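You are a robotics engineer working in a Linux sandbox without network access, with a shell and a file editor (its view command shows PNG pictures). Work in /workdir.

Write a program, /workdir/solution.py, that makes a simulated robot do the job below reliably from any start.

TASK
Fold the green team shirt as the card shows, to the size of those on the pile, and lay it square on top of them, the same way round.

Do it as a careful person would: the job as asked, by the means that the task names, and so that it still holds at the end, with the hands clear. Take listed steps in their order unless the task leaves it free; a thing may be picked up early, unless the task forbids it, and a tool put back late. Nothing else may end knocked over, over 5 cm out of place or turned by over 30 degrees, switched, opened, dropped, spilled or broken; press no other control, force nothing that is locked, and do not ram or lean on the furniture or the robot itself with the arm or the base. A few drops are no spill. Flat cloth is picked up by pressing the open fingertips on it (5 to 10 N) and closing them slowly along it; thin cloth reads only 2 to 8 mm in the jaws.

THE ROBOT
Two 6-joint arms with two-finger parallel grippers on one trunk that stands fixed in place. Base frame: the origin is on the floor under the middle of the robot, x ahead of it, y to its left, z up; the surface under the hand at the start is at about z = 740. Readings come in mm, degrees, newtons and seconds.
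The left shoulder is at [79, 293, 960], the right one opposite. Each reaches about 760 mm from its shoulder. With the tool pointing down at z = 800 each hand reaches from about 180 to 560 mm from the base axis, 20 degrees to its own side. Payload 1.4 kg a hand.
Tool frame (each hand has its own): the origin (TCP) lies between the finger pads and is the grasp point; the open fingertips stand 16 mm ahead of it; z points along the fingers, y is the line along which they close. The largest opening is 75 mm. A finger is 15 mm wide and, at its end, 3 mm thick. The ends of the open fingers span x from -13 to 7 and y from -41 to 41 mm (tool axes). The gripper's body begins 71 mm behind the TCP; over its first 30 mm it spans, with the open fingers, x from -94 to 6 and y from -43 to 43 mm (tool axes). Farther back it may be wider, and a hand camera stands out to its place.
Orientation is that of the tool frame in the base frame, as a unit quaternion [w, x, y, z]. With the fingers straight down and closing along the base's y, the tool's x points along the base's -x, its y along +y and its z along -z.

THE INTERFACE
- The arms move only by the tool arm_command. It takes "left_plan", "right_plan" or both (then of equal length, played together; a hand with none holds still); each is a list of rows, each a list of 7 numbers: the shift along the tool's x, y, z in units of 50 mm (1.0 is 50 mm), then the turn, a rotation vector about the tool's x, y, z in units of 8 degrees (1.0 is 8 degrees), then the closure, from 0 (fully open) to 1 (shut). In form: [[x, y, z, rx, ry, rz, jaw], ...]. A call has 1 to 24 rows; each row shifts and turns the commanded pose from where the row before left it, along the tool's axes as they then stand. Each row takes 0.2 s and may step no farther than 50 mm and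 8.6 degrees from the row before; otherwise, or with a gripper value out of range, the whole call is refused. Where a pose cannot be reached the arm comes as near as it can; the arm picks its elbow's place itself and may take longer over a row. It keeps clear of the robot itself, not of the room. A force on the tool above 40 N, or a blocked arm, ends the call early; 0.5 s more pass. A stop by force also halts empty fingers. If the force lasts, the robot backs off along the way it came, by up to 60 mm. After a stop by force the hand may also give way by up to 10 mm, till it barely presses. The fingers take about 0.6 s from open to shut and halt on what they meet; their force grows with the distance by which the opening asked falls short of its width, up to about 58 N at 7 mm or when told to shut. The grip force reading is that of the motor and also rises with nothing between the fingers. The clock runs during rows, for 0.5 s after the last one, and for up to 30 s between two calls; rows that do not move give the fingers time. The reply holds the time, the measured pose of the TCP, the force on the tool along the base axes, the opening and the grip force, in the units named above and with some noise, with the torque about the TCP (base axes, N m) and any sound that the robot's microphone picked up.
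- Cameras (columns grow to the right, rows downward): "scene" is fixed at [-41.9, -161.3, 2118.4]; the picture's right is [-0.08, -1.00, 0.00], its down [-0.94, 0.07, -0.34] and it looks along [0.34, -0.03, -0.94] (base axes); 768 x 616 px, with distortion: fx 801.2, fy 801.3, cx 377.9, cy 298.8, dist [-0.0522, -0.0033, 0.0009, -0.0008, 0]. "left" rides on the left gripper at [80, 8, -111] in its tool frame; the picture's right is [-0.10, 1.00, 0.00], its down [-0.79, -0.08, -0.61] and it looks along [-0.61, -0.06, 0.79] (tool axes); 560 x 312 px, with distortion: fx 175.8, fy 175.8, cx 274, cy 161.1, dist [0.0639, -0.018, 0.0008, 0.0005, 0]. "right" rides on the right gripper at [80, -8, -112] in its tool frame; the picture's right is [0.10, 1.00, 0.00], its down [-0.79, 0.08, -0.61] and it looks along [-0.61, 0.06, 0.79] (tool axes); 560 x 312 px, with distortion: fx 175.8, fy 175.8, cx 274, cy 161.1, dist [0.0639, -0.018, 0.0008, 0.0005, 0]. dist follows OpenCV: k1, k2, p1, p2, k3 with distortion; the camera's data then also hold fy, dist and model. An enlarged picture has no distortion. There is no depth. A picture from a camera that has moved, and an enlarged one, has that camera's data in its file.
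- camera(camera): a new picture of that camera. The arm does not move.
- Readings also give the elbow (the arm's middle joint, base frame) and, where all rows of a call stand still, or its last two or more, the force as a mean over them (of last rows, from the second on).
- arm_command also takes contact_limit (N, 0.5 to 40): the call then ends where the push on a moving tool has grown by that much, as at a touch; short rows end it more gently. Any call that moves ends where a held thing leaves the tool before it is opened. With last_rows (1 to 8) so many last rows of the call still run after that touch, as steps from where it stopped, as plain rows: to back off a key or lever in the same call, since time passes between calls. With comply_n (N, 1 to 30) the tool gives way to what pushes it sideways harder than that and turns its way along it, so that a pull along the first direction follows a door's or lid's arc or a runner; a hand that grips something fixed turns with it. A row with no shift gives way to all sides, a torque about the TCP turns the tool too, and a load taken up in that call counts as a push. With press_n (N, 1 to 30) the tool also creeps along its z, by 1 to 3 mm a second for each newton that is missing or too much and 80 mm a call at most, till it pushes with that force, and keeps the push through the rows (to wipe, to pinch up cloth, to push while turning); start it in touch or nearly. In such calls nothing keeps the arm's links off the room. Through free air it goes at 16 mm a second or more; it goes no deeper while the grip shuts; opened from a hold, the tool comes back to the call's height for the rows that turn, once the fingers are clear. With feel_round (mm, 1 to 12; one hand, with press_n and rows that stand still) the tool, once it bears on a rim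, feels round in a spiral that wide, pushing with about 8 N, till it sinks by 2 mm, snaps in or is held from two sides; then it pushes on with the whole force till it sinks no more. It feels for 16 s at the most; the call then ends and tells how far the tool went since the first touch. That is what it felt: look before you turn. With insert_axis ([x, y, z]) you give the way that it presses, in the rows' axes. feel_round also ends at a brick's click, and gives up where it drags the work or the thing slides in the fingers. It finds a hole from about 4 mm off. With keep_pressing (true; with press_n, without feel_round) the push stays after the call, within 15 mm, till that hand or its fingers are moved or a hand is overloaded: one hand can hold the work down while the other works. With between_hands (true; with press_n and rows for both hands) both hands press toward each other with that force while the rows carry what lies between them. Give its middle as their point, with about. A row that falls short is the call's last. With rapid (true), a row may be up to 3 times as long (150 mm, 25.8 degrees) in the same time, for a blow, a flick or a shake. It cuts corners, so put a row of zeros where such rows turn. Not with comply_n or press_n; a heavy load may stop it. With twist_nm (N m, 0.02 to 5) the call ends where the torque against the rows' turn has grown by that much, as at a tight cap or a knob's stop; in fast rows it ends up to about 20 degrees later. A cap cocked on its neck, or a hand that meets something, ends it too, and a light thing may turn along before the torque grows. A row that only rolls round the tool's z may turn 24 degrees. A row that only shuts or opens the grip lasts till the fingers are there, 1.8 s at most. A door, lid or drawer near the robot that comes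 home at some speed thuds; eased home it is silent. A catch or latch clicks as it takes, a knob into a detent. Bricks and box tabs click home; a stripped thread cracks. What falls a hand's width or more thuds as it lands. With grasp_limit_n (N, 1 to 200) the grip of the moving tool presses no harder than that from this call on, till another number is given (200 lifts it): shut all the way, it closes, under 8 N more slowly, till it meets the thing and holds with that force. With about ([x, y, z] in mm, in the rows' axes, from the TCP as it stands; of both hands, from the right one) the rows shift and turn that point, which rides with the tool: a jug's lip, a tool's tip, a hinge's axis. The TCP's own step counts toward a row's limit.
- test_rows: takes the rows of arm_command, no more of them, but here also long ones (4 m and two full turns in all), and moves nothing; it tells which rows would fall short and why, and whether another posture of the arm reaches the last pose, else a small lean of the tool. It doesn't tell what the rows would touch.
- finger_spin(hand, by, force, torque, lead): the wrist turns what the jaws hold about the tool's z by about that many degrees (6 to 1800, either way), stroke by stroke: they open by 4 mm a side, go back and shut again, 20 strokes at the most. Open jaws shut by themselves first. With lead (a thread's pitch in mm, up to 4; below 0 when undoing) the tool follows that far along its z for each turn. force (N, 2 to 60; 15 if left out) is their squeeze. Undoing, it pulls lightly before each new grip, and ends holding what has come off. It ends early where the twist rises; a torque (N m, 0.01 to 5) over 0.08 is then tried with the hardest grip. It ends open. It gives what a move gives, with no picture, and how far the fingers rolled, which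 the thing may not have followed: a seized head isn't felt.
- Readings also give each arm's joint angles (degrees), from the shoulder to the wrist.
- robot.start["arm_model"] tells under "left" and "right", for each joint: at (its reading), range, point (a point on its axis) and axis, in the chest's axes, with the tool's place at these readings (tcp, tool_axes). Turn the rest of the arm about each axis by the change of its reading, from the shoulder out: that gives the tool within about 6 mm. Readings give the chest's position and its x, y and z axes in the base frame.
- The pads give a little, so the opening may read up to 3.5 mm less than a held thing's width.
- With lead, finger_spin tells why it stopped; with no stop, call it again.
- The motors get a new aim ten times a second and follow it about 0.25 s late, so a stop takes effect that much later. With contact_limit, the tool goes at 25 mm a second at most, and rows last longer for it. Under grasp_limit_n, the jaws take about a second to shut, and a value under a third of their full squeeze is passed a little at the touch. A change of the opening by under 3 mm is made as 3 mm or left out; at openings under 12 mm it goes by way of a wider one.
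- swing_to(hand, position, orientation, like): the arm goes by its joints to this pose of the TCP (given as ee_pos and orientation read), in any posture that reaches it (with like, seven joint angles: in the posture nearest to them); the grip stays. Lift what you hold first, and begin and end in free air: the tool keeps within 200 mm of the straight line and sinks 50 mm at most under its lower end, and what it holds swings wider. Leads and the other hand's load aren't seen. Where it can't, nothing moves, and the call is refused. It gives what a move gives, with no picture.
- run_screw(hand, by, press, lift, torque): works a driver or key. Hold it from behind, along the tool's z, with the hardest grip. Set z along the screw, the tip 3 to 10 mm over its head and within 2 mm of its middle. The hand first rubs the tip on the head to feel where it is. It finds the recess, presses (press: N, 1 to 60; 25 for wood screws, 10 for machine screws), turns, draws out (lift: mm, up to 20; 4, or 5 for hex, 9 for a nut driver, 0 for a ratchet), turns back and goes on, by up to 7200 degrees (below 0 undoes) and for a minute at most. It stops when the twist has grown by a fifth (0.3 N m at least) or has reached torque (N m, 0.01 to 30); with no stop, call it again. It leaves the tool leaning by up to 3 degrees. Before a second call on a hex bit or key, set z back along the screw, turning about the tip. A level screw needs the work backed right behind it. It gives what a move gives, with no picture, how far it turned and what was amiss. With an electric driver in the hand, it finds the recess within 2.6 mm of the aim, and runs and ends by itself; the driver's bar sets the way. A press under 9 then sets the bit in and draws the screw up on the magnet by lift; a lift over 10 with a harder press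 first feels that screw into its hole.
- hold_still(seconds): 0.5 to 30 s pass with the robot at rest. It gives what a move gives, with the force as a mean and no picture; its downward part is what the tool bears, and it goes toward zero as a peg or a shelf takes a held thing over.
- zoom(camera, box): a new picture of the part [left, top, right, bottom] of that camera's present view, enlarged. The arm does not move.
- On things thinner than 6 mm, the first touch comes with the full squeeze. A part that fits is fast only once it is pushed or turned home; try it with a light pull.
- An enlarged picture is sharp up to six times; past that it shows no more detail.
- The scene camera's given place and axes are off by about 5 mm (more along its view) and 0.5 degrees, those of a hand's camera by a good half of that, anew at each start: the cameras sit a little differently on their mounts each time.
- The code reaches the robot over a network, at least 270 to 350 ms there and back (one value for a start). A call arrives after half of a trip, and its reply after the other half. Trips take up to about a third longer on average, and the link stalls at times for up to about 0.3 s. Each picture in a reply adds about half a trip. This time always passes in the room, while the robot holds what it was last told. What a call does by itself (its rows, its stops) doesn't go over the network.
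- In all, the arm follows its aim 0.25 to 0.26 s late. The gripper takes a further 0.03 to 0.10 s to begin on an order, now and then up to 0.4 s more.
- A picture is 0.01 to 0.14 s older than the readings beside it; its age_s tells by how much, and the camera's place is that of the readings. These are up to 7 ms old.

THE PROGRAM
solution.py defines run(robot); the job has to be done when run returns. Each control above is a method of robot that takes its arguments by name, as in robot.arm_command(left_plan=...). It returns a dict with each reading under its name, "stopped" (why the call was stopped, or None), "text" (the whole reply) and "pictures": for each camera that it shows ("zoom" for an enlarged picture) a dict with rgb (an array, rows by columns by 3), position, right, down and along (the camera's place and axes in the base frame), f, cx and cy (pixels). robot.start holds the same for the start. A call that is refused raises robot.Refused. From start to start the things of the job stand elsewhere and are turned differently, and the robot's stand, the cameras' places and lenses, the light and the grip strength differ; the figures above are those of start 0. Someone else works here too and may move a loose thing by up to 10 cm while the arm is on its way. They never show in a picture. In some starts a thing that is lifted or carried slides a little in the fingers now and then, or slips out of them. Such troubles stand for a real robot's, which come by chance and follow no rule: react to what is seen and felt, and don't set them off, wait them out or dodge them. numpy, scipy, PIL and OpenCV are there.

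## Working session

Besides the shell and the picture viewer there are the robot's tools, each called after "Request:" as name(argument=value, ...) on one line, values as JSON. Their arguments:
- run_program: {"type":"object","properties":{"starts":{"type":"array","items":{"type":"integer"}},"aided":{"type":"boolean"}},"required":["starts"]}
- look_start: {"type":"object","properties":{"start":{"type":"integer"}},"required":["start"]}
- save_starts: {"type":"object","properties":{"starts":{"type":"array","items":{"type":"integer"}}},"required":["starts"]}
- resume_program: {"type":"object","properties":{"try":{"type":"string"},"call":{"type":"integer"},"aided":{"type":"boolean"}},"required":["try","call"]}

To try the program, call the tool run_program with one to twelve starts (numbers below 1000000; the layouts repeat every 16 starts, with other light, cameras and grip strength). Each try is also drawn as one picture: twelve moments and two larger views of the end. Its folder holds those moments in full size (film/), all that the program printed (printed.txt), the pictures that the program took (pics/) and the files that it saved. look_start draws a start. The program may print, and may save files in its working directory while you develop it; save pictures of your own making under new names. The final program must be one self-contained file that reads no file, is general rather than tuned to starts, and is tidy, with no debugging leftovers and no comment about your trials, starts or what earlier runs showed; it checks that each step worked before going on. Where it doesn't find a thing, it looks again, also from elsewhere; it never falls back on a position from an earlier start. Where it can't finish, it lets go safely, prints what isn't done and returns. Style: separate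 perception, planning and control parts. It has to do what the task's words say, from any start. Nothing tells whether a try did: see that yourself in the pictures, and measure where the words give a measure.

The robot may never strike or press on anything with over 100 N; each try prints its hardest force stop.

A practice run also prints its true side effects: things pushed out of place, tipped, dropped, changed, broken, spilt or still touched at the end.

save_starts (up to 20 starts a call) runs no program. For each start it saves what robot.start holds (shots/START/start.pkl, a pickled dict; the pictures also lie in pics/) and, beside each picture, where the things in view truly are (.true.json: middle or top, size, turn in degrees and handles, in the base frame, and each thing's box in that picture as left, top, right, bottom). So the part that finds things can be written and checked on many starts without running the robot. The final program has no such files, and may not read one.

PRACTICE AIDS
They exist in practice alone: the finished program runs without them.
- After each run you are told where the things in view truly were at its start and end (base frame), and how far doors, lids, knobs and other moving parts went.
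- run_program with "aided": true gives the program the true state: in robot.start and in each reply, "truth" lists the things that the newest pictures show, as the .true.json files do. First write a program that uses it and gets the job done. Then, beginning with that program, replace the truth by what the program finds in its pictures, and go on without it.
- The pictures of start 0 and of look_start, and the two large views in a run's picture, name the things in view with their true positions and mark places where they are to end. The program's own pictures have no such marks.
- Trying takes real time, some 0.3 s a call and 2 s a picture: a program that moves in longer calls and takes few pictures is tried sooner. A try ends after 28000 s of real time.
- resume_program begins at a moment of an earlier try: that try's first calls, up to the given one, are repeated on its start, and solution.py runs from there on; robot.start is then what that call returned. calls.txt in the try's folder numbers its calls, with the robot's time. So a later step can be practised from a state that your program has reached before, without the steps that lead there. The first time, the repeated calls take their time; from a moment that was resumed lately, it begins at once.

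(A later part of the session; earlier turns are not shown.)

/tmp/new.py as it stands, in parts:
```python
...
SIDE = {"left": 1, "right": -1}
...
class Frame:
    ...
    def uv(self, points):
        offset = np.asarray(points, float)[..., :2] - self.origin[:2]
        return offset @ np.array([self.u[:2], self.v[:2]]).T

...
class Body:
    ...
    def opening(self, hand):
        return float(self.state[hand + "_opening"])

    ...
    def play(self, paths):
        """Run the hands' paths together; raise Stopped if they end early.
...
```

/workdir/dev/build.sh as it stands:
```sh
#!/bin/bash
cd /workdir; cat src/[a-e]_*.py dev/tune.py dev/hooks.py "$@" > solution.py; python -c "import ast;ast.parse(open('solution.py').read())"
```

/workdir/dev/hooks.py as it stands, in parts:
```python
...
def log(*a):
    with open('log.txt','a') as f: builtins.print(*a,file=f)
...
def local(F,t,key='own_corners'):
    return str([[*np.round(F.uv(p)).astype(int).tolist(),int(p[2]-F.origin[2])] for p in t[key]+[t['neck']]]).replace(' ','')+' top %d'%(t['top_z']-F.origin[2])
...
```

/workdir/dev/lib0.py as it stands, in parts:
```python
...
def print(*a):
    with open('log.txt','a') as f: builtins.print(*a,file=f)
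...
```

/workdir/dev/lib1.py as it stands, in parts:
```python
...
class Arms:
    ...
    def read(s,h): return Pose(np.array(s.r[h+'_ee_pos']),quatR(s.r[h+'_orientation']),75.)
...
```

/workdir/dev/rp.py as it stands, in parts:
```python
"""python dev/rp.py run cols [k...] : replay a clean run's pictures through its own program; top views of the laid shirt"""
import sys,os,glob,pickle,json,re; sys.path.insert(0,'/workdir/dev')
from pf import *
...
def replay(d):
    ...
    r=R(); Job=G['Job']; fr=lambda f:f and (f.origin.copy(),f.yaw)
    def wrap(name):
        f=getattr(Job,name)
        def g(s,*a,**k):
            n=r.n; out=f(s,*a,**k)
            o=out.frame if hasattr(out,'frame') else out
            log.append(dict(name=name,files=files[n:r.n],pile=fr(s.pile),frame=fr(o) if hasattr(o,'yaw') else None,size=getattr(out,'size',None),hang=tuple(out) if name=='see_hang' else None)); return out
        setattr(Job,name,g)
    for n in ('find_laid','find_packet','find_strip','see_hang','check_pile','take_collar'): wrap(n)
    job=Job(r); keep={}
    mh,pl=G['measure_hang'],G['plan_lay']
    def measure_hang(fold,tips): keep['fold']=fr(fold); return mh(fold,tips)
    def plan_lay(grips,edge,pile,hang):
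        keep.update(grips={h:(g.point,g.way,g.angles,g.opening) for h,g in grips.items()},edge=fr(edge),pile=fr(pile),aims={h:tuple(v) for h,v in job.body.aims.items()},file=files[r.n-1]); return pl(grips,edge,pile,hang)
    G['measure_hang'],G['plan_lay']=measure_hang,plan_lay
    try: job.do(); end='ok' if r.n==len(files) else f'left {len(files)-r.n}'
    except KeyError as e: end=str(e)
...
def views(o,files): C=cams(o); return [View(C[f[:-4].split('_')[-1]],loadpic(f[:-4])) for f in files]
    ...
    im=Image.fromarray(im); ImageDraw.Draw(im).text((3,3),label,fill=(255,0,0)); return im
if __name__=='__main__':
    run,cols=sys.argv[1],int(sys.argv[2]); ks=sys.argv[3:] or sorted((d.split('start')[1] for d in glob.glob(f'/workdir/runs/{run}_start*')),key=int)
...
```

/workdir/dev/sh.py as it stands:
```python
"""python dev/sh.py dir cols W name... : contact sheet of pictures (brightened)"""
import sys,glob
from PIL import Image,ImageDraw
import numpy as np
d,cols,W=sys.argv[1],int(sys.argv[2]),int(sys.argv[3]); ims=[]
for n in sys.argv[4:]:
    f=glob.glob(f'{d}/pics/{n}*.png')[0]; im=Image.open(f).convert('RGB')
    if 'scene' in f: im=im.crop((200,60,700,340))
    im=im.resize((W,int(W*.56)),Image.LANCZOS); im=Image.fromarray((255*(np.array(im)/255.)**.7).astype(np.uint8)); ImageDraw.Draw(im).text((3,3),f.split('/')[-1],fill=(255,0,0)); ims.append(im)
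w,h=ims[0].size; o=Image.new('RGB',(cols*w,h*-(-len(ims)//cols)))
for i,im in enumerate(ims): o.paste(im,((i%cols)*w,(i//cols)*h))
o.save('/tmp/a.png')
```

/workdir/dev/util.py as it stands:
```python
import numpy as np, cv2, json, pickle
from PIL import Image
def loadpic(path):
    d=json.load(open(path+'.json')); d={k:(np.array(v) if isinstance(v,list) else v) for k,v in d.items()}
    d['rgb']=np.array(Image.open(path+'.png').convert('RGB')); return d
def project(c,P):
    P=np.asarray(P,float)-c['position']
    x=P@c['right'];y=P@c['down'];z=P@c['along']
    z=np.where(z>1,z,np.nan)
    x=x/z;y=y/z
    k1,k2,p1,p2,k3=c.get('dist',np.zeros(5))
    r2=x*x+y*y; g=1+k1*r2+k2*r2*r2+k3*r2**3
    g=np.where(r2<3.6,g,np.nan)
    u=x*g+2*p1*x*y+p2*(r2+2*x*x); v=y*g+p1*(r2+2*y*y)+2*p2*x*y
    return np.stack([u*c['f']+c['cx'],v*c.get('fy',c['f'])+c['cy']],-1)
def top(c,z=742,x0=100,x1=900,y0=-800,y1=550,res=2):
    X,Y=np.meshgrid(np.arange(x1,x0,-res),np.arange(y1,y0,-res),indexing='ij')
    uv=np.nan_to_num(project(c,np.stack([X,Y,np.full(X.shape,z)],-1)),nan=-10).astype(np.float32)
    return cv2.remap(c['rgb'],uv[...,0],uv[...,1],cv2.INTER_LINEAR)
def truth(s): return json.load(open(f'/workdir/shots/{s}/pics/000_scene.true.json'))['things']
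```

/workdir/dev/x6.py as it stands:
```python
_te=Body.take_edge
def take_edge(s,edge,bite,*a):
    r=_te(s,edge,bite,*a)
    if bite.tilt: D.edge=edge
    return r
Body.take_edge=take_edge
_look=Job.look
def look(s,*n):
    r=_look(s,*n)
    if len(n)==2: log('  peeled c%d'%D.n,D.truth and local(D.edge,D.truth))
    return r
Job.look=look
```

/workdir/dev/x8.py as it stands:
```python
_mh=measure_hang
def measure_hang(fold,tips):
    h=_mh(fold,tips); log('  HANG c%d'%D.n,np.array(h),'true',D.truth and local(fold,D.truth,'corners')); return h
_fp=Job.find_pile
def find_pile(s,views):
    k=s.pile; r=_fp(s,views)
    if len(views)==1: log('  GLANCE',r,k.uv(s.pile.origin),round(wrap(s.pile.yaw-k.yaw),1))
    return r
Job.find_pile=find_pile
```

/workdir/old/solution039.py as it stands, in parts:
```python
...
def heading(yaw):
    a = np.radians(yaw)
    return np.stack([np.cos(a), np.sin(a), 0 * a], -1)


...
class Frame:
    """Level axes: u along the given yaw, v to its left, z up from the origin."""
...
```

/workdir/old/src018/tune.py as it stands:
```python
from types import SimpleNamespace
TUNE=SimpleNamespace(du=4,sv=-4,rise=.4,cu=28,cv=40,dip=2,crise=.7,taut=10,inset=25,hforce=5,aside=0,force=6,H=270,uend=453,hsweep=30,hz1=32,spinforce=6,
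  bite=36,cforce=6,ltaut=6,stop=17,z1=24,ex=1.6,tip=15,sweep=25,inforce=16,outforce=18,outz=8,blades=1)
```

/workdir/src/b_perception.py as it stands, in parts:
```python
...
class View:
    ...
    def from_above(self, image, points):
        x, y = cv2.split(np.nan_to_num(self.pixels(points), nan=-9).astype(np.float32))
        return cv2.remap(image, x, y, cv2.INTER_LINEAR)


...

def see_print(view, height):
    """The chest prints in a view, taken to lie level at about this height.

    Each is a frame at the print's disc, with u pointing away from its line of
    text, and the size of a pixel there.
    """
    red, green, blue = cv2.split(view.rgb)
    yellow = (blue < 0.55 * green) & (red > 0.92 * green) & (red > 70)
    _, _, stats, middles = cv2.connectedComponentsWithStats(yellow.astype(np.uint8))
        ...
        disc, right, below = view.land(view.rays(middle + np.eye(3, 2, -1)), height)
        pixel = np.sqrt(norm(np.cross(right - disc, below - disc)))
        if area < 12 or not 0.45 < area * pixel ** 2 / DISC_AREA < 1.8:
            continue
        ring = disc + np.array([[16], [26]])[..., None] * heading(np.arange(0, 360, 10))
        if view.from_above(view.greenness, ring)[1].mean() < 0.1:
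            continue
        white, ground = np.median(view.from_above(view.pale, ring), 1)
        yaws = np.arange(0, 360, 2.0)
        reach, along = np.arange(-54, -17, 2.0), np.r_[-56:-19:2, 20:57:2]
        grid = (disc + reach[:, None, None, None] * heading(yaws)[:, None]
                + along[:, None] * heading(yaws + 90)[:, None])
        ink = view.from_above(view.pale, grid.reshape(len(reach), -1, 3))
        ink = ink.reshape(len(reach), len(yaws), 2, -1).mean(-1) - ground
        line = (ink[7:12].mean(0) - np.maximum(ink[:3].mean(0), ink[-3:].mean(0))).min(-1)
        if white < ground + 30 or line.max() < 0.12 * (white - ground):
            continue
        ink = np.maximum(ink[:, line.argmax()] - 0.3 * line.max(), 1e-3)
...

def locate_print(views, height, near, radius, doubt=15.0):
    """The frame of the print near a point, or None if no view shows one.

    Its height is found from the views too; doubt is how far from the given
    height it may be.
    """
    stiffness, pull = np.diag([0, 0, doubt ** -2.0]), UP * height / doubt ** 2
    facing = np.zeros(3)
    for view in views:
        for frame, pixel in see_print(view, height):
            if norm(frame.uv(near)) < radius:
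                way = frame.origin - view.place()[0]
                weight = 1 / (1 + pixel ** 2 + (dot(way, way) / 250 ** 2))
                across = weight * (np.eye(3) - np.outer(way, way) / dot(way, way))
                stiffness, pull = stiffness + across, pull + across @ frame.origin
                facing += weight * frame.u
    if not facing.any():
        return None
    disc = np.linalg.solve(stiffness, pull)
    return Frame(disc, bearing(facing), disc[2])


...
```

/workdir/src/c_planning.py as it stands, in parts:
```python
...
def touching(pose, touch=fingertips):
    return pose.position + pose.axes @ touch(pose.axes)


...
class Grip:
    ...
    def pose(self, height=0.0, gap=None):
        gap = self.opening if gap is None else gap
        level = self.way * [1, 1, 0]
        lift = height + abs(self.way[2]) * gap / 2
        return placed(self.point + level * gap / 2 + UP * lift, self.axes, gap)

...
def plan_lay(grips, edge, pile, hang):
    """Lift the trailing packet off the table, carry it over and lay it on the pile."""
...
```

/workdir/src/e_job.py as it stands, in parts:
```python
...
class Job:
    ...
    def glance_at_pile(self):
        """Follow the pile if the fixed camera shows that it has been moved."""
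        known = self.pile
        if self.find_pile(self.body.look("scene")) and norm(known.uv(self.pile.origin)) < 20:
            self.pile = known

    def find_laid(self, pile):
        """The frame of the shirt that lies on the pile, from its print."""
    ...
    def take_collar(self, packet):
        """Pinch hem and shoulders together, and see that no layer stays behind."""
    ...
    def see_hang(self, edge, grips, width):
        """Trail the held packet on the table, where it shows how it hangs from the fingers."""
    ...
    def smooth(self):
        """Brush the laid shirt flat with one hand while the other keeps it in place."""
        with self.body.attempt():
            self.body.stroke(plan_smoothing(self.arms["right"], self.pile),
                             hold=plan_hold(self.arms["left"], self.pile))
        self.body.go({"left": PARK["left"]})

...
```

View /tmp/a.png

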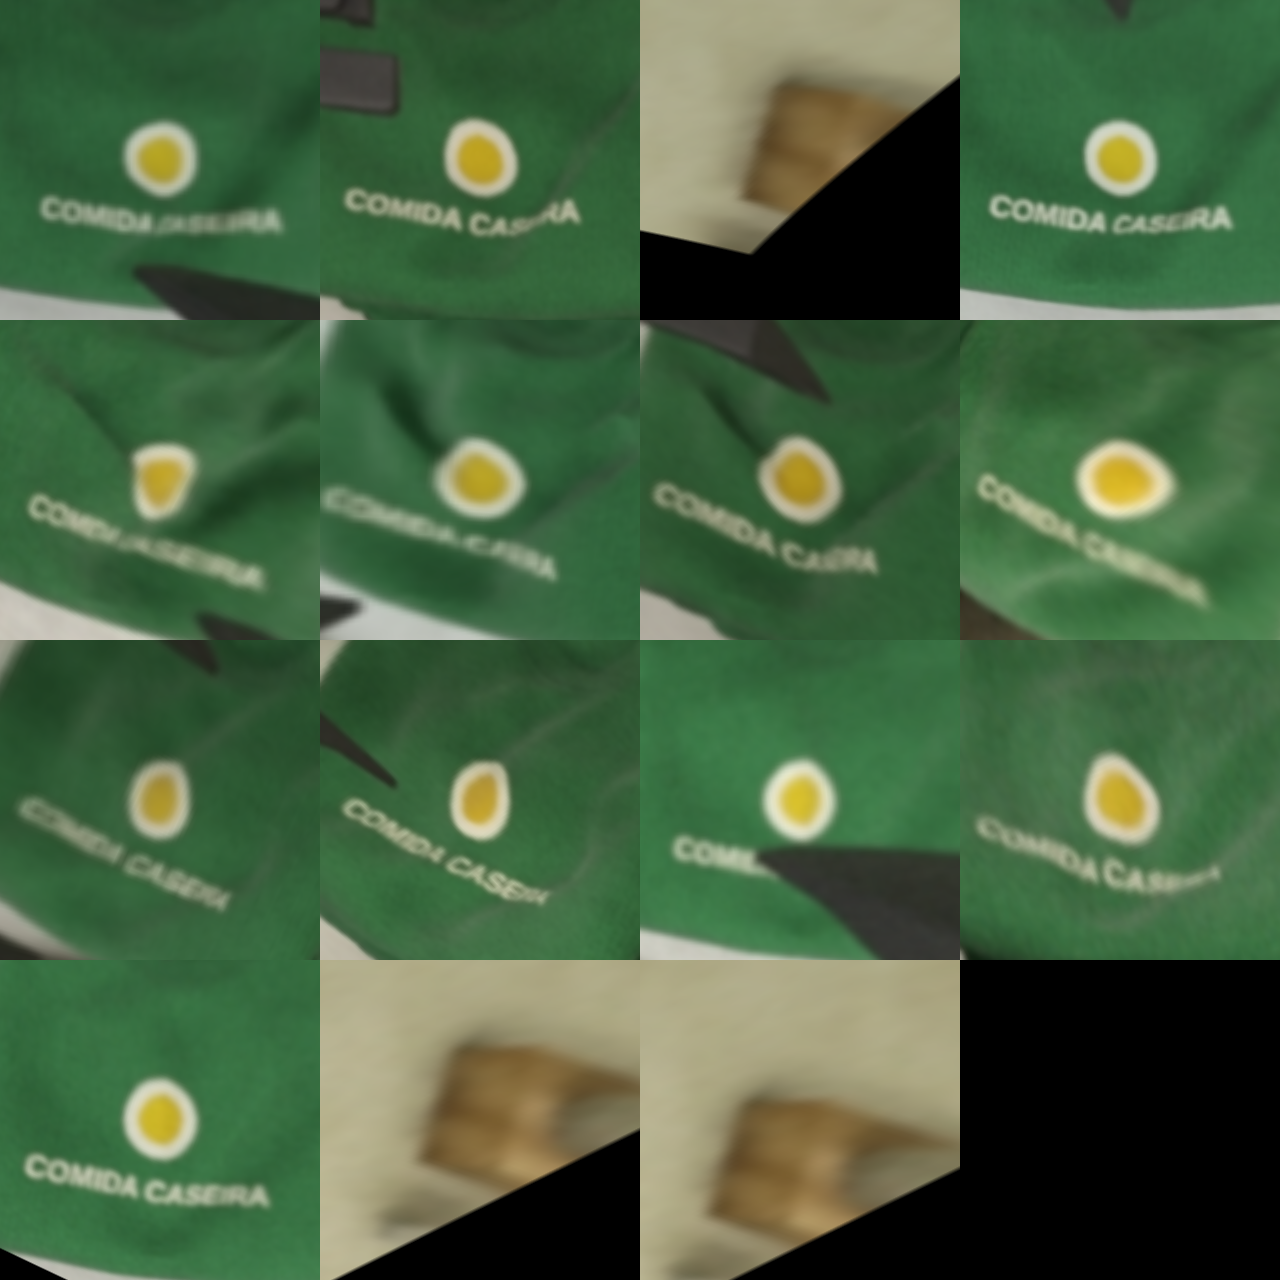

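```bash
cd /workdir; cp -r src old/src039; python - <<'EOF'
p='src/b_perception.py'; s=open(p).read()
a=s.index("        yaws = np.arange(0, 360, 2.0)\n"); b=s.index("def locate_print")
s=s[:a]+'''        yaw, contrast = see_lettering(view, disc)
        if white > ground + 30 and contrast > 0.12 * (white - ground):
            found.append((Frame(disc, yaw, height), pixel))
    return found


'''+s[b:]
s=s.replace('''def see_print(view, height):''','''def see_lettering(view, disc):
    """The yaw that points away from the line of text beside a disc, and that line's contrast."""
    yaws, reach = np.arange(0, 360, 2.0), np.arange(-54, -9, 2.0)
    grid = (disc + reach[:, None, None, None] * heading(yaws)[:, None]
            + np.r_[-56:-19:2, 20:57:2][:, None] * heading(yaws + 90)[:, None])
    ink = view.from_above(view.pale, grid.reshape(len(reach), -1, 3))
    ink = ink.reshape(len(reach), len(yaws), 2, -1).mean(-1)
    bands = np.arange(19)[:, None] + np.arange(len(reach) - 18)
    ground = np.maximum(ink[bands[:3]].mean(0), ink[bands[-3:]].mean(0))
    contrast = (ink[bands[7:12]].mean(0) - ground).min(-1)
    band, way = np.unravel_index(contrast.argmax(), contrast.shape)
    ink = np.maximum(ink[bands[:, band], way] - ground[band, way] - 0.3 * contrast.max(), 1e-3)
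    right_end, left_end = reach[bands[:, band]] @ ink / ink.sum(0)
    return yaws[way] + np.degrees((right_end - left_end) / 76), contrast.max()


def see_print(view, height):''')
open(p,'w').write(s)
EOF
cat > /tmp/w8.py <<'EOF'
import sys; sys.path.insert(0,'/workdir/dev')
exec(open('/workdir/dev/rp.py').read().split("if __name__")[0])
OLD={}; exec(open('/workdir/old/solution039.py').read(),OLD)
def f(d):
    o=replay(d); out=[]
    for l in o['log']:
        if l['name'] in('check_pile','find_laid'):
            z=802 if l['name']=='check_pile' else 827
            for n,v in zip(l['files'],views(o,l['files'])):
                a=OLD['see_print'](v,z); b=see_print(v,z); out.append((d[-3:],l['name'],n[-14:],[(x.origin,x.yaw) for x,_ in a],[(x.origin,x.yaw) for x,_ in b]))
    F=o['files'][:19]
    for n,v in zip(F,views(o,F)):
        a=OLD['see_print'](v,803); b=see_print(v,803); out.append((d[-3:],'survey',n[-14:],[(x.origin,x.yaw) for x,_ in a],[(x.origin,x.yaw) for x,_ in b]))
    if d.endswith('450'):
        F=o['files'][-9:]; print([[round(x.yaw) for x,_ in see_print(v,827)] for v in views(o,F)])
    return out
R=sum(Pool(4).map(f,sorted(glob.glob('/workdir/runs/03[89]_start*'))),[])
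for kind in('survey','check_pile','find_laid'):
    dy=[wrap(r[4][0][1]-r[3][0][1]) for r in R if r[1]==kind and len(r[3])==len(r[4])==1]
    print(kind,len(dy),np.round([np.mean(dy),np.std(dy),np.max(np.abs(dy))],2))
for r in R:
    if len(r[3])!=len(r[4]) or (r[3] and abs(wrap(r[4][0][1]-r[3][0][1]))>2.5): print(r[:3],[(a.round()[:2].tolist(),round(b)) for a,b in r[3]],[(a.round()[:2].tolist(),round(b)) for a,b in r[4]])
EOF
OMP_NUM_THREADS=1 python /tmp/w8.py
```

```text
[[17], [18], [17], [17], [18], [17], [17], [18], [17]]
survey 111 [0.05 0.15 0.95]
check_pile 139 [-0.    0.21  2.19]
find_laid 112 [0.01 0.34 1.87]
('428', 'find_laid', '/179_scene.png') [] [([302.0, -326.0], -2)]
('429', 'find_laid', '/179_scene.png') [] [([287.0, -355.0], 0)]
('430', 'find_laid', '/178_scene.png') [] [([320.0, -181.0], 2)]
('430', 'find_laid', '/187_scene.png') [] [([389.0, -268.0], 3)]
('437', 'find_laid', '/170_scene.png') [] [([294.0, -193.0], -3)]
('437', 'find_laid', '/179_scene.png') [] [([267.0, -306.0], 0)]
('452', 'find_laid', '/180_scene.png') [] [([335.0, -166.0], -17)]
('452', 'survey', '/003_right.png') [] [([324.0, -422.0], -30)]
('455', 'survey', 's/002_left.png') [] [([286.0, -252.0], -13)]
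```

```bash
cd /workdir; cat dev/tune.py dev/hooks.py; ls dev; python dev/sh.py runs/039_start455 3 560 148 149 154 152 153 171 169 170 178
```

```text
from types import SimpleNamespace
Frame.__str__=lambda s:"x %.0f, y %.0f, turned %.1f" % (*s.origin[:2], s.yaw)
import os,re,time,builtins,pickle,traceback,json
np.set_printoptions(precision=1,suppress=True,linewidth=220)
_m=re.search(r'start(\d+)',os.getcwd()); START=int(_m.group(1)) if _m else int(os.environ.get('START',0))
def log(*a):
    with open('log.txt','a') as f: builtins.print(*a,file=f)
T0=time.time(); D=SimpleNamespace(n=0,truth=None,pile=None,job=None,pics=[],npic=0,stack={})
def angles_of(R):
    e=Rotation.from_matrix(R*[-1,1,-1]).as_euler('ZXY',degrees=True); return np.round([e[0],-e[2],e[1]],1)
def true_frame(t):
    o=np.array(t['own_corners'])[:,:2]; o=(o[0]+o[1])/2; return Frame(o,bearing(np.array(t['neck'][:2])-o))
def local(F,t,key='own_corners'):
    return str([[*np.round(F.uv(p)).astype(int).tolist(),int(p[2]-F.origin[2])] for p in t[key]+[t['neck']]]).replace(' ','')+' top %d'%(t['top_z']-F.origin[2])
class Proxy:
    def __init__(s,r): s.r=r; s.start=r.start; s.Refused=getattr(r,'Refused',Exception); s.note(r.start)
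    def note(s,r):
        for t in r.get('truth') or []:
            if t['name']=='green team shirt': D.truth=t
            if 'folded' in t['name'] and t['centre'][2]>785: D.pile=Frame(t['centre'],t['yaw']+90,802)
            if 'folded' in t['name']: D.stack[int((t['centre'][2]-740)//21)]=(*map(int,t['centre']),int(t['yaw']+90))
    def arm_command(s,**k):
        r=s.r.arm_command(**k); D.n+=1
        if r['stopped'] or 'short' in r['text']: log('   STOP',r['stopped'],[l for l in r['text'].split('\n') if 'short' in l])
        return r
    def camera(s,**k):
        r=s.r.camera(**k); D.n+=1; s.note(r); D.pics.append((D.n,k['camera'])); return r
    def zoom(s,**k):
        r=s.r.zoom(**k); D.n+=1; s.note(r); return r
    def test_rows(s,**k):
        r=s.r.test_rows(**k); D.n+=1; log('   test',r['text'][:170].replace('\n',' ')); return r
_play=Body.play
def play(s,paths):
    try: _play(s,paths)
    finally:
        for h in paths:
            c,m,r=s.aim(h),s.pose(h),s.state
            log(f"  c{D.n} t={r['time']} rt={time.time()-T0:.0f} {h} n={len(paths[h])} room={room(s.arms[h],paths[h]):.0f} at={m.position.round()} {angles_of(m.axes).round()} err={m.position-c.position} F={r[h+'_ft_force']} op={r[h+'_opening']}")
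Body.play=play
def show(x):
    if isinstance(x,Fit): return f'{x.frame} size {x.size} doubt {x.doubt:.1f}'
    if isinstance(x,Frame): return str(x)+' z %.0f'%x.origin[2]
    return str(x)[:80]
def trace(name,K):
    f=getattr(K,name)
    def g(s,*a,**k):
        if K is Job: D.job=s
        n0=D.n; t0=time.process_time(); r=f(s,*a,**k); log(f'{name} c{n0}-{D.n} cpu {time.process_time()-t0:.1f} ->',show(r)); j=D.job; b=j.body
        if name in ('check_pile',): log('    pile',j.pile and show(j.pile),'| true',D.pile,D.stack)
        if D.truth and isinstance(r,(Fit,Frame)):
            F=r.frame if isinstance(r,Fit) else r
            if name in('find_laid',): log('    print at',j.pile.uv(F.origin),round(wrap(F.yaw-j.pile.yaw),1),'true',local(D.pile,D.truth,'corners'),local(D.pile,D.truth),D.stack)
            else: log('    true own',local(F,D.truth),'corners',local(F,D.truth,'corners'))
        if name=='survey':
            log('    errors',*[c.error for c in b.cameras.values()])
        pickle.dump(dict(n=D.n,aims={h:tuple(v) for h,v in b.aims.items()},errors={h:c.error for h,c in b.cameras.items()},
            mounts={h:(b.cameras[h].offset,b.cameras[h].axes) for h in SIDE},pile=j.pile and (j.pile.origin,j.pile.yaw)),open('state.pkl','wb'))
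        if name=='find_laid' and not hasattr(D,'seen'): D.seen=1; _snap(j,'seen',j.pile,j.pile.at(0,0,20),170)
        if name=='do' and j.pile: _snap(j,'end',j.pile,j.pile.at(0,0,0),170)
        if name=='fold_hem': _snap(j,'hem free',r.frame,r.frame.at(0,0,0),170)
        return r
    setattr(K,name,g)
for _n in 'do survey find_spread fold_in find_strip fold_hem find_packet check_pile find_laid'.split(): trace(_n,Job)
for _n in 'flip take_edge stroke'.split(): trace(_n,Body)
_cov=covered
def covered(*a):
    r=_cov(*a); log('   cover %.2f'%r); return r
_fit=fit_outline
def fit_outline(views,frame,*a,**k):
    r=_fit(views,frame,*a,**k); log('   fit',len(views),'views; from',frame,'->',show(r),'true',D.truth and local(r.frame,D.truth)); return r
_run=run
def run(robot):
    try: _run(Proxy(robot))
    except Exception: log(traceback.format_exc()); builtins.print(traceback.format_exc()[-400:])

def _snap(job,name,F,point,half,*cams):
    pic=job.body.robot.start['pictures']['scene']; o=np.array(pic['position']); l=(point-o)@picture_axes(pic); c=l[:2]/l[2]; c=c*(1+pic['dist'][0]*(c@c))*pic['f']+[pic['cx'],pic['cy']]; h=half*pic['f']/l[2]
    H,W=pic['rgb'].shape[:2]; c=np.clip(c,h+1,[W-h-1,H-h-1])
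    for cam in cams: job.body.look(cam)
    job.body.robot.zoom(camera='scene',box=[int(c[0]-h),int(c[1]-h),int(c[0]+h),int(c[1]+h)])
    log('  snap',name,'c%d'%D.n,*(['own',local(F,D.truth),'corners',local(F,D.truth,'corners')] if D.truth else []))
_drag=plan_drag
def plan_drag(arm,a,b,*r):
    p=_drag(arm,a,b,*r); log('   drag',a,'->',b,'room',round(p.room),'angles',angles_of(p.path[0].axes),'at',a.uv(touching(p.path[0],p.touch))); return p
build.sh
cal.py
cal2.py
crop.py
e1.py
e2.py
e3.py
e4.py
e5.py
e6.py
ed.py
ends.py
fin.py
fitcol.py
fitcol2.py
held.py
hooks.py
laid.py
lay_feas.py
lib0.py
lib1.py
log.txt
mix.py
mkres.py
mkres2.py
mock.py
mont.py
pf.py
pp.py
pq.py
probe_parse.py
replay.py
res.py
res2.py
res_state.py
rp.py
sh.py
sheet.py
sim.py
snap.py
steps.py
t2.py
t3.py
t4.py
t_cal.py
t_feas.py
t_feas2.py
t_logo.py
t_logo0.py
t_logo1.py
t_pk.py
tab.py
tail.py
trace.py
tune.py
tv.py
util.py
v1.py
v2.py
v3.py
x1.py
x2.py
x3.py
x4.py
x5.py
x6.py
x7.py
x8.py
x9.py
zs.py
zz.py
```

View /tmp/a.png

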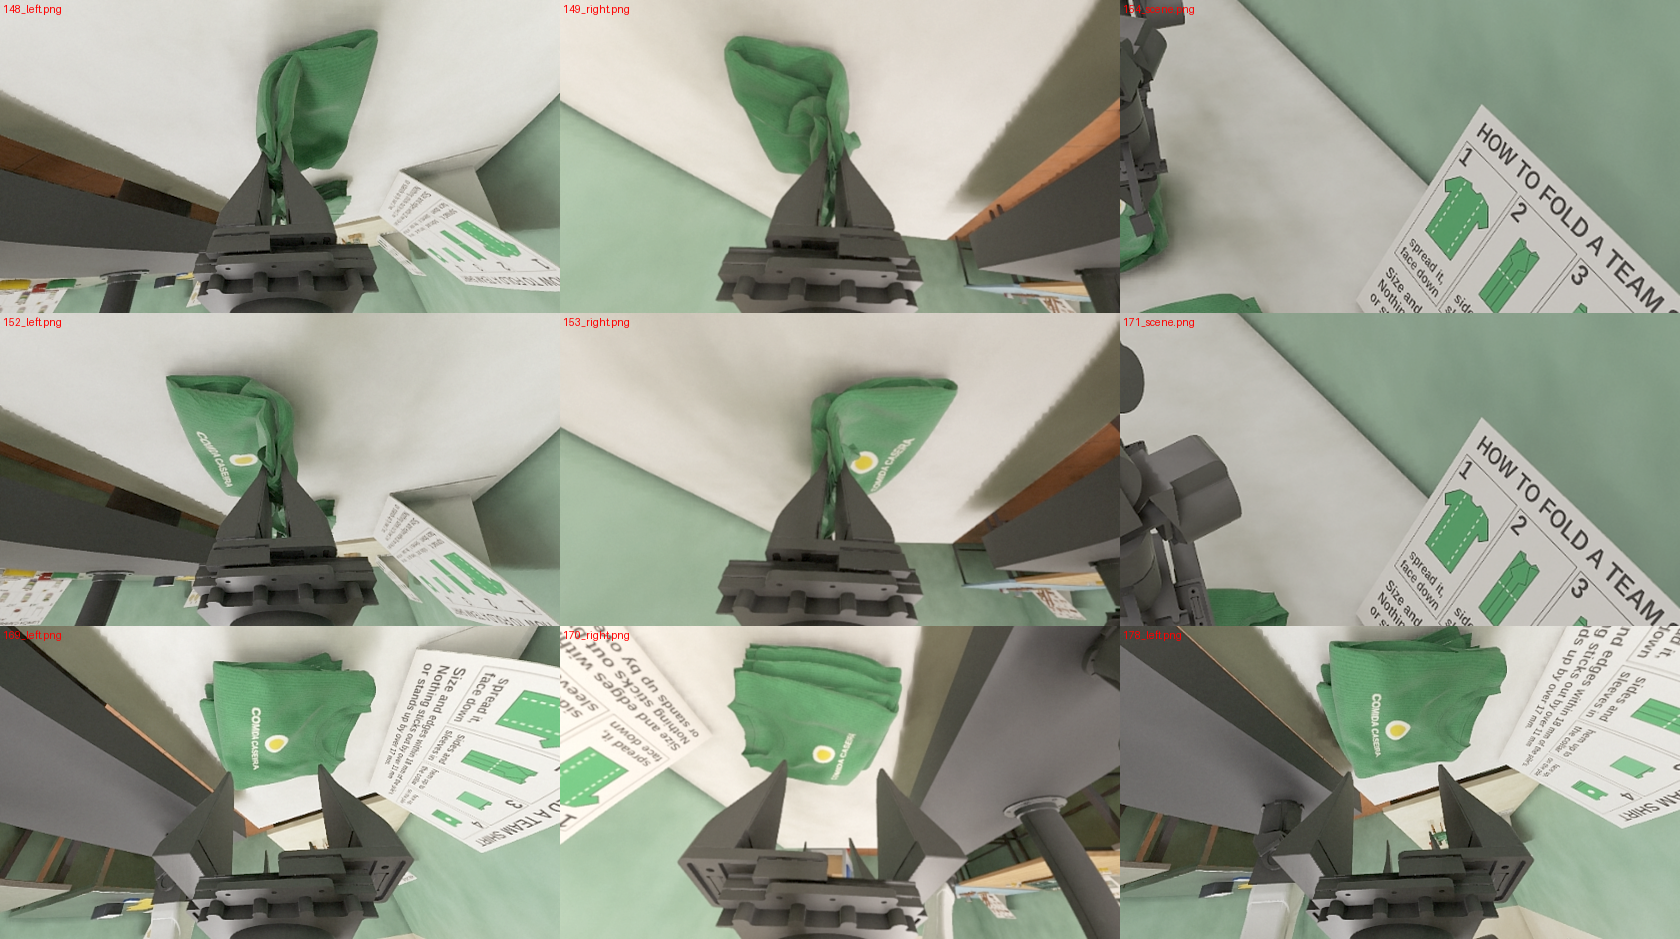

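```bash
cd /workdir; cat > dev/x10.py <<'EOF'
def _see(job,name):
    job.body.look('scene')
    b=job.body; P=job.pile
    log('  STAGE',name,'c%d'%D.n,D.truth and local(P,D.truth,'corners'),'own',D.truth and local(P,D.truth),'mid',D.truth and P.uv(D.truth['centre']).round(),
        'tips',*[(*P.uv(touching(b.pose(h))).round().tolist(),round(touching(b.pose(h))[2]-P.origin[2]),b.opening(h)) for h in SIDE])
def lay_on_pile(self, packet):
    edge, grips, width = self.take_collar(packet)
    hang = self.see_hang(edge, grips, width)
    self.glance_at_pile()
    paths=plan_lay(grips, edge, self.pile, hang)
    for name,a,b in (('carried',0,-9),('opened',-9,-6),('swept',-6,-2),('risen',-2,None)):
        self.body.play({h:p[a:b] for h,p in paths.items()}); _see(self,name)
        if name!='risen': self.body.look(*SIDE)
    self.smooth(); _see(self,'smoothed')
    self.laid = self.find_laid(self.pile)
Job.lay_on_pile=lay_on_pile
Job.return_pile=lambda s,h:None
EOF
dev/build.sh dev/x6.py dev/x8.py dev/x10.py; OMP_NUM_THREADS=1 timeout 500 python dev/sim.py 7 2>&1 | tail -3; grep STAGE /tmp/dry/log.txt
```

```text
The shirt lies folded on the pile.
  STAGE carried c146 None own None mid None tips (58.0, 90.0, 22, 6.0) (58.0, -87.0, 22, 6.0)
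  STAGE opened c150 None own None mid None tips (73.0, 90.0, 22, 30.0) (73.0, -87.0, 22, 30.0)
  STAGE swept c154 None own None mid None tips (130.0, 90.0, 22, 30.0) (130.0, -87.0, 22, 30.0)
  STAGE risen c158 None own None mid None tips (100.0, 90.0, 72, 30.0) (100.0, -87.0, 72, 30.0)
  STAGE smoothed c166 None own None mid None tips (-188.0, 634.0, 161, 75.0) (130.0, 55.0, 101, 6.0)
```

Request:
run_program(starts=[455,437,431,450], aided=true)

```text
start 455: the program ran to its end; ended at 286 s after 162 calls; force stops 0; side effects: uniforme pile was pushed out of place; picture: runs/040_start455/film.png
truly, at the start (base frame, mm): green team shirt middle [459.0, 166.0, 742.0], its own corners (two of the hem, then the upper outer ends) [[170.0, 34.0, 742.0], [237.0, 392.0, 743.0], [634.0, 412.0, 743.0], [533.0, -128.0, 743.0]], the middle of its top edge [679.0, 124.0, 742.0], 100% lying open; folded team shirt middle [320.0, -271.0, 792.0], turned -101.0 degrees; folded team shirt middle [321.0, -286.0, 771.0], turned -100.0 degrees; folded team shirt middle [327.0, -280.0, 750.0], turned -103.0 degrees
truly, at the end (base frame, mm): green team shirt middle [355.0, -186.0, 814.0], its own corners (two of the hem, then the upper outer ends) [[479.0, -195.0, 813.0], [459.0, -242.0, 813.0], [372.0, -165.0, 814.0], [351.0, -235.0, 814.0]], the middle of its top edge [468.0, -216.0, 817.0], 27% lying open; folded team shirt middle [355.0, -188.0, 792.0], turned -103.0 degrees; folded team shirt middle [356.0, -204.0, 771.0], turned -102.0 degrees; folded team shirt middle [362.0, -198.0, 750.0], turned -104.0 degrees
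The shirt lies folded on the pile.

start 437: the program ran to its end; ended at 290 s after 163 calls; force stops 0; side effects: uniforme pile was pushed out of place; picture: runs/040_start437/film.png
truly, at the start (base frame, mm): green team shirt middle [455.0, 145.0, 742.0], its own corners (two of the hem, then the upper outer ends) [[210.0, -57.0, 742.0], [182.0, 307.0, 743.0], [560.0, 428.0, 743.0], [603.0, -119.0, 743.0]], the middle of its top edge [678.0, 162.0, 742.0], 100% lying open; folded team shirt middle [323.0, -308.0, 792.0], turned -100.0 degrees; folded team shirt middle [324.0, -322.0, 771.0], turned -99.0 degrees; folded team shirt middle [331.0, -318.0, 750.0], turned -102.0 degrees
truly, at the end (base frame, mm): green team shirt middle [350.0, -188.0, 814.0], its own corners (two of the hem, then the upper outer ends) [[464.0, -169.0, 817.0], [464.0, -236.0, 813.0], [376.0, -148.0, 817.0], [346.0, -237.0, 811.0]], the middle of its top edge [464.0, -199.0, 821.0], 27% lying open; folded team shirt middle [354.0, -194.0, 792.0], turned -100.0 degrees; folded team shirt middle [355.0, -209.0, 771.0], turned -99.0 degrees; folded team shirt middle [362.0, -205.0, 750.0], turned -102.0 degrees
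The shirt lies folded on the pile.

start 431: the program ran to its end; ended at 302 s after 167 calls; force stops 0; side effects: uniforme pile was pushed out of place; picture: runs/040_start431/film.png
truly, at the start (base frame, mm): green team shirt middle [461.0, 25.0, 742.0], its own corners (two of the hem, then the upper outer ends) [[203.0, -160.0, 742.0], [199.0, 205.0, 743.0], [585.0, 301.0, 743.0], [591.0, -248.0, 743.0]], the middle of its top edge [685.0, 27.0, 742.0], 100% lying open; folded team shirt middle [361.0, -452.0, 792.0], turned -79.0 degrees; folded team shirt middle [367.0, -453.0, 771.0], turned -78.0 degrees; folded team shirt middle [372.0, -446.0, 750.0], turned -81.0 degrees
truly, at the end (base frame, mm): green team shirt middle [363.0, -193.0, 815.0], its own corners (two of the hem, then the upper outer ends) [[478.0, -141.0, 820.0], [494.0, -209.0, 815.0], [377.0, -152.0, 813.0], [371.0, -226.0, 816.0]], the middle of its top edge [465.0, -185.0, 815.0], 27% lying open; folded team shirt middle [374.0, -190.0, 792.0], turned -84.0 degrees; folded team shirt middle [381.0, -192.0, 771.0], turned -83.0 degrees; folded team shirt middle [386.0, -189.0, 750.0], turned -86.0 degrees
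The shirt lies folded on the pile.

start 450: the program ran to its end; ended at 310 s after 172 calls; force stops 0; side effects: uniforme pile was pushed out of place; picture: runs/040_start450/film.png
truly, at the start (base frame, mm): green team shirt middle [453.0, -38.0, 742.0], its own corners (two of the hem, then the upper outer ends) [[177.0, -195.0, 742.0], [212.0, 169.0, 743.0], [606.0, 223.0, 743.0], [553.0, -323.0, 743.0]], the middle of its top edge [676.0, -59.0, 742.0], 100% lying open; folded team shirt middle [411.0, -517.0, 792.0], turned -69.0 degrees; folded team shirt middle [417.0, -522.0, 771.0], turned -68.0 degrees; folded team shirt middle [420.0, -512.0, 750.0], turned -70.0 degrees
truly, at the end (base frame, mm): green team shirt middle [399.0, -195.0, 814.0], its own corners (two of the hem, then the upper outer ends) [[514.0, -151.0, 817.0], [520.0, -204.0, 817.0], [406.0, -164.0, 814.0], [415.0, -218.0, 810.0]], the middle of its top edge [506.0, -176.0, 820.0], 28% lying open; folded team shirt middle [406.0, -196.0, 792.0], turned -82.0 degrees; folded team shirt middle [413.0, -198.0, 771.0], turned -81.0 degrees; folded team shirt middle [417.0, -193.0, 750.0], turned -84.0 degrees
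The shirt lies folded on the pile.
```

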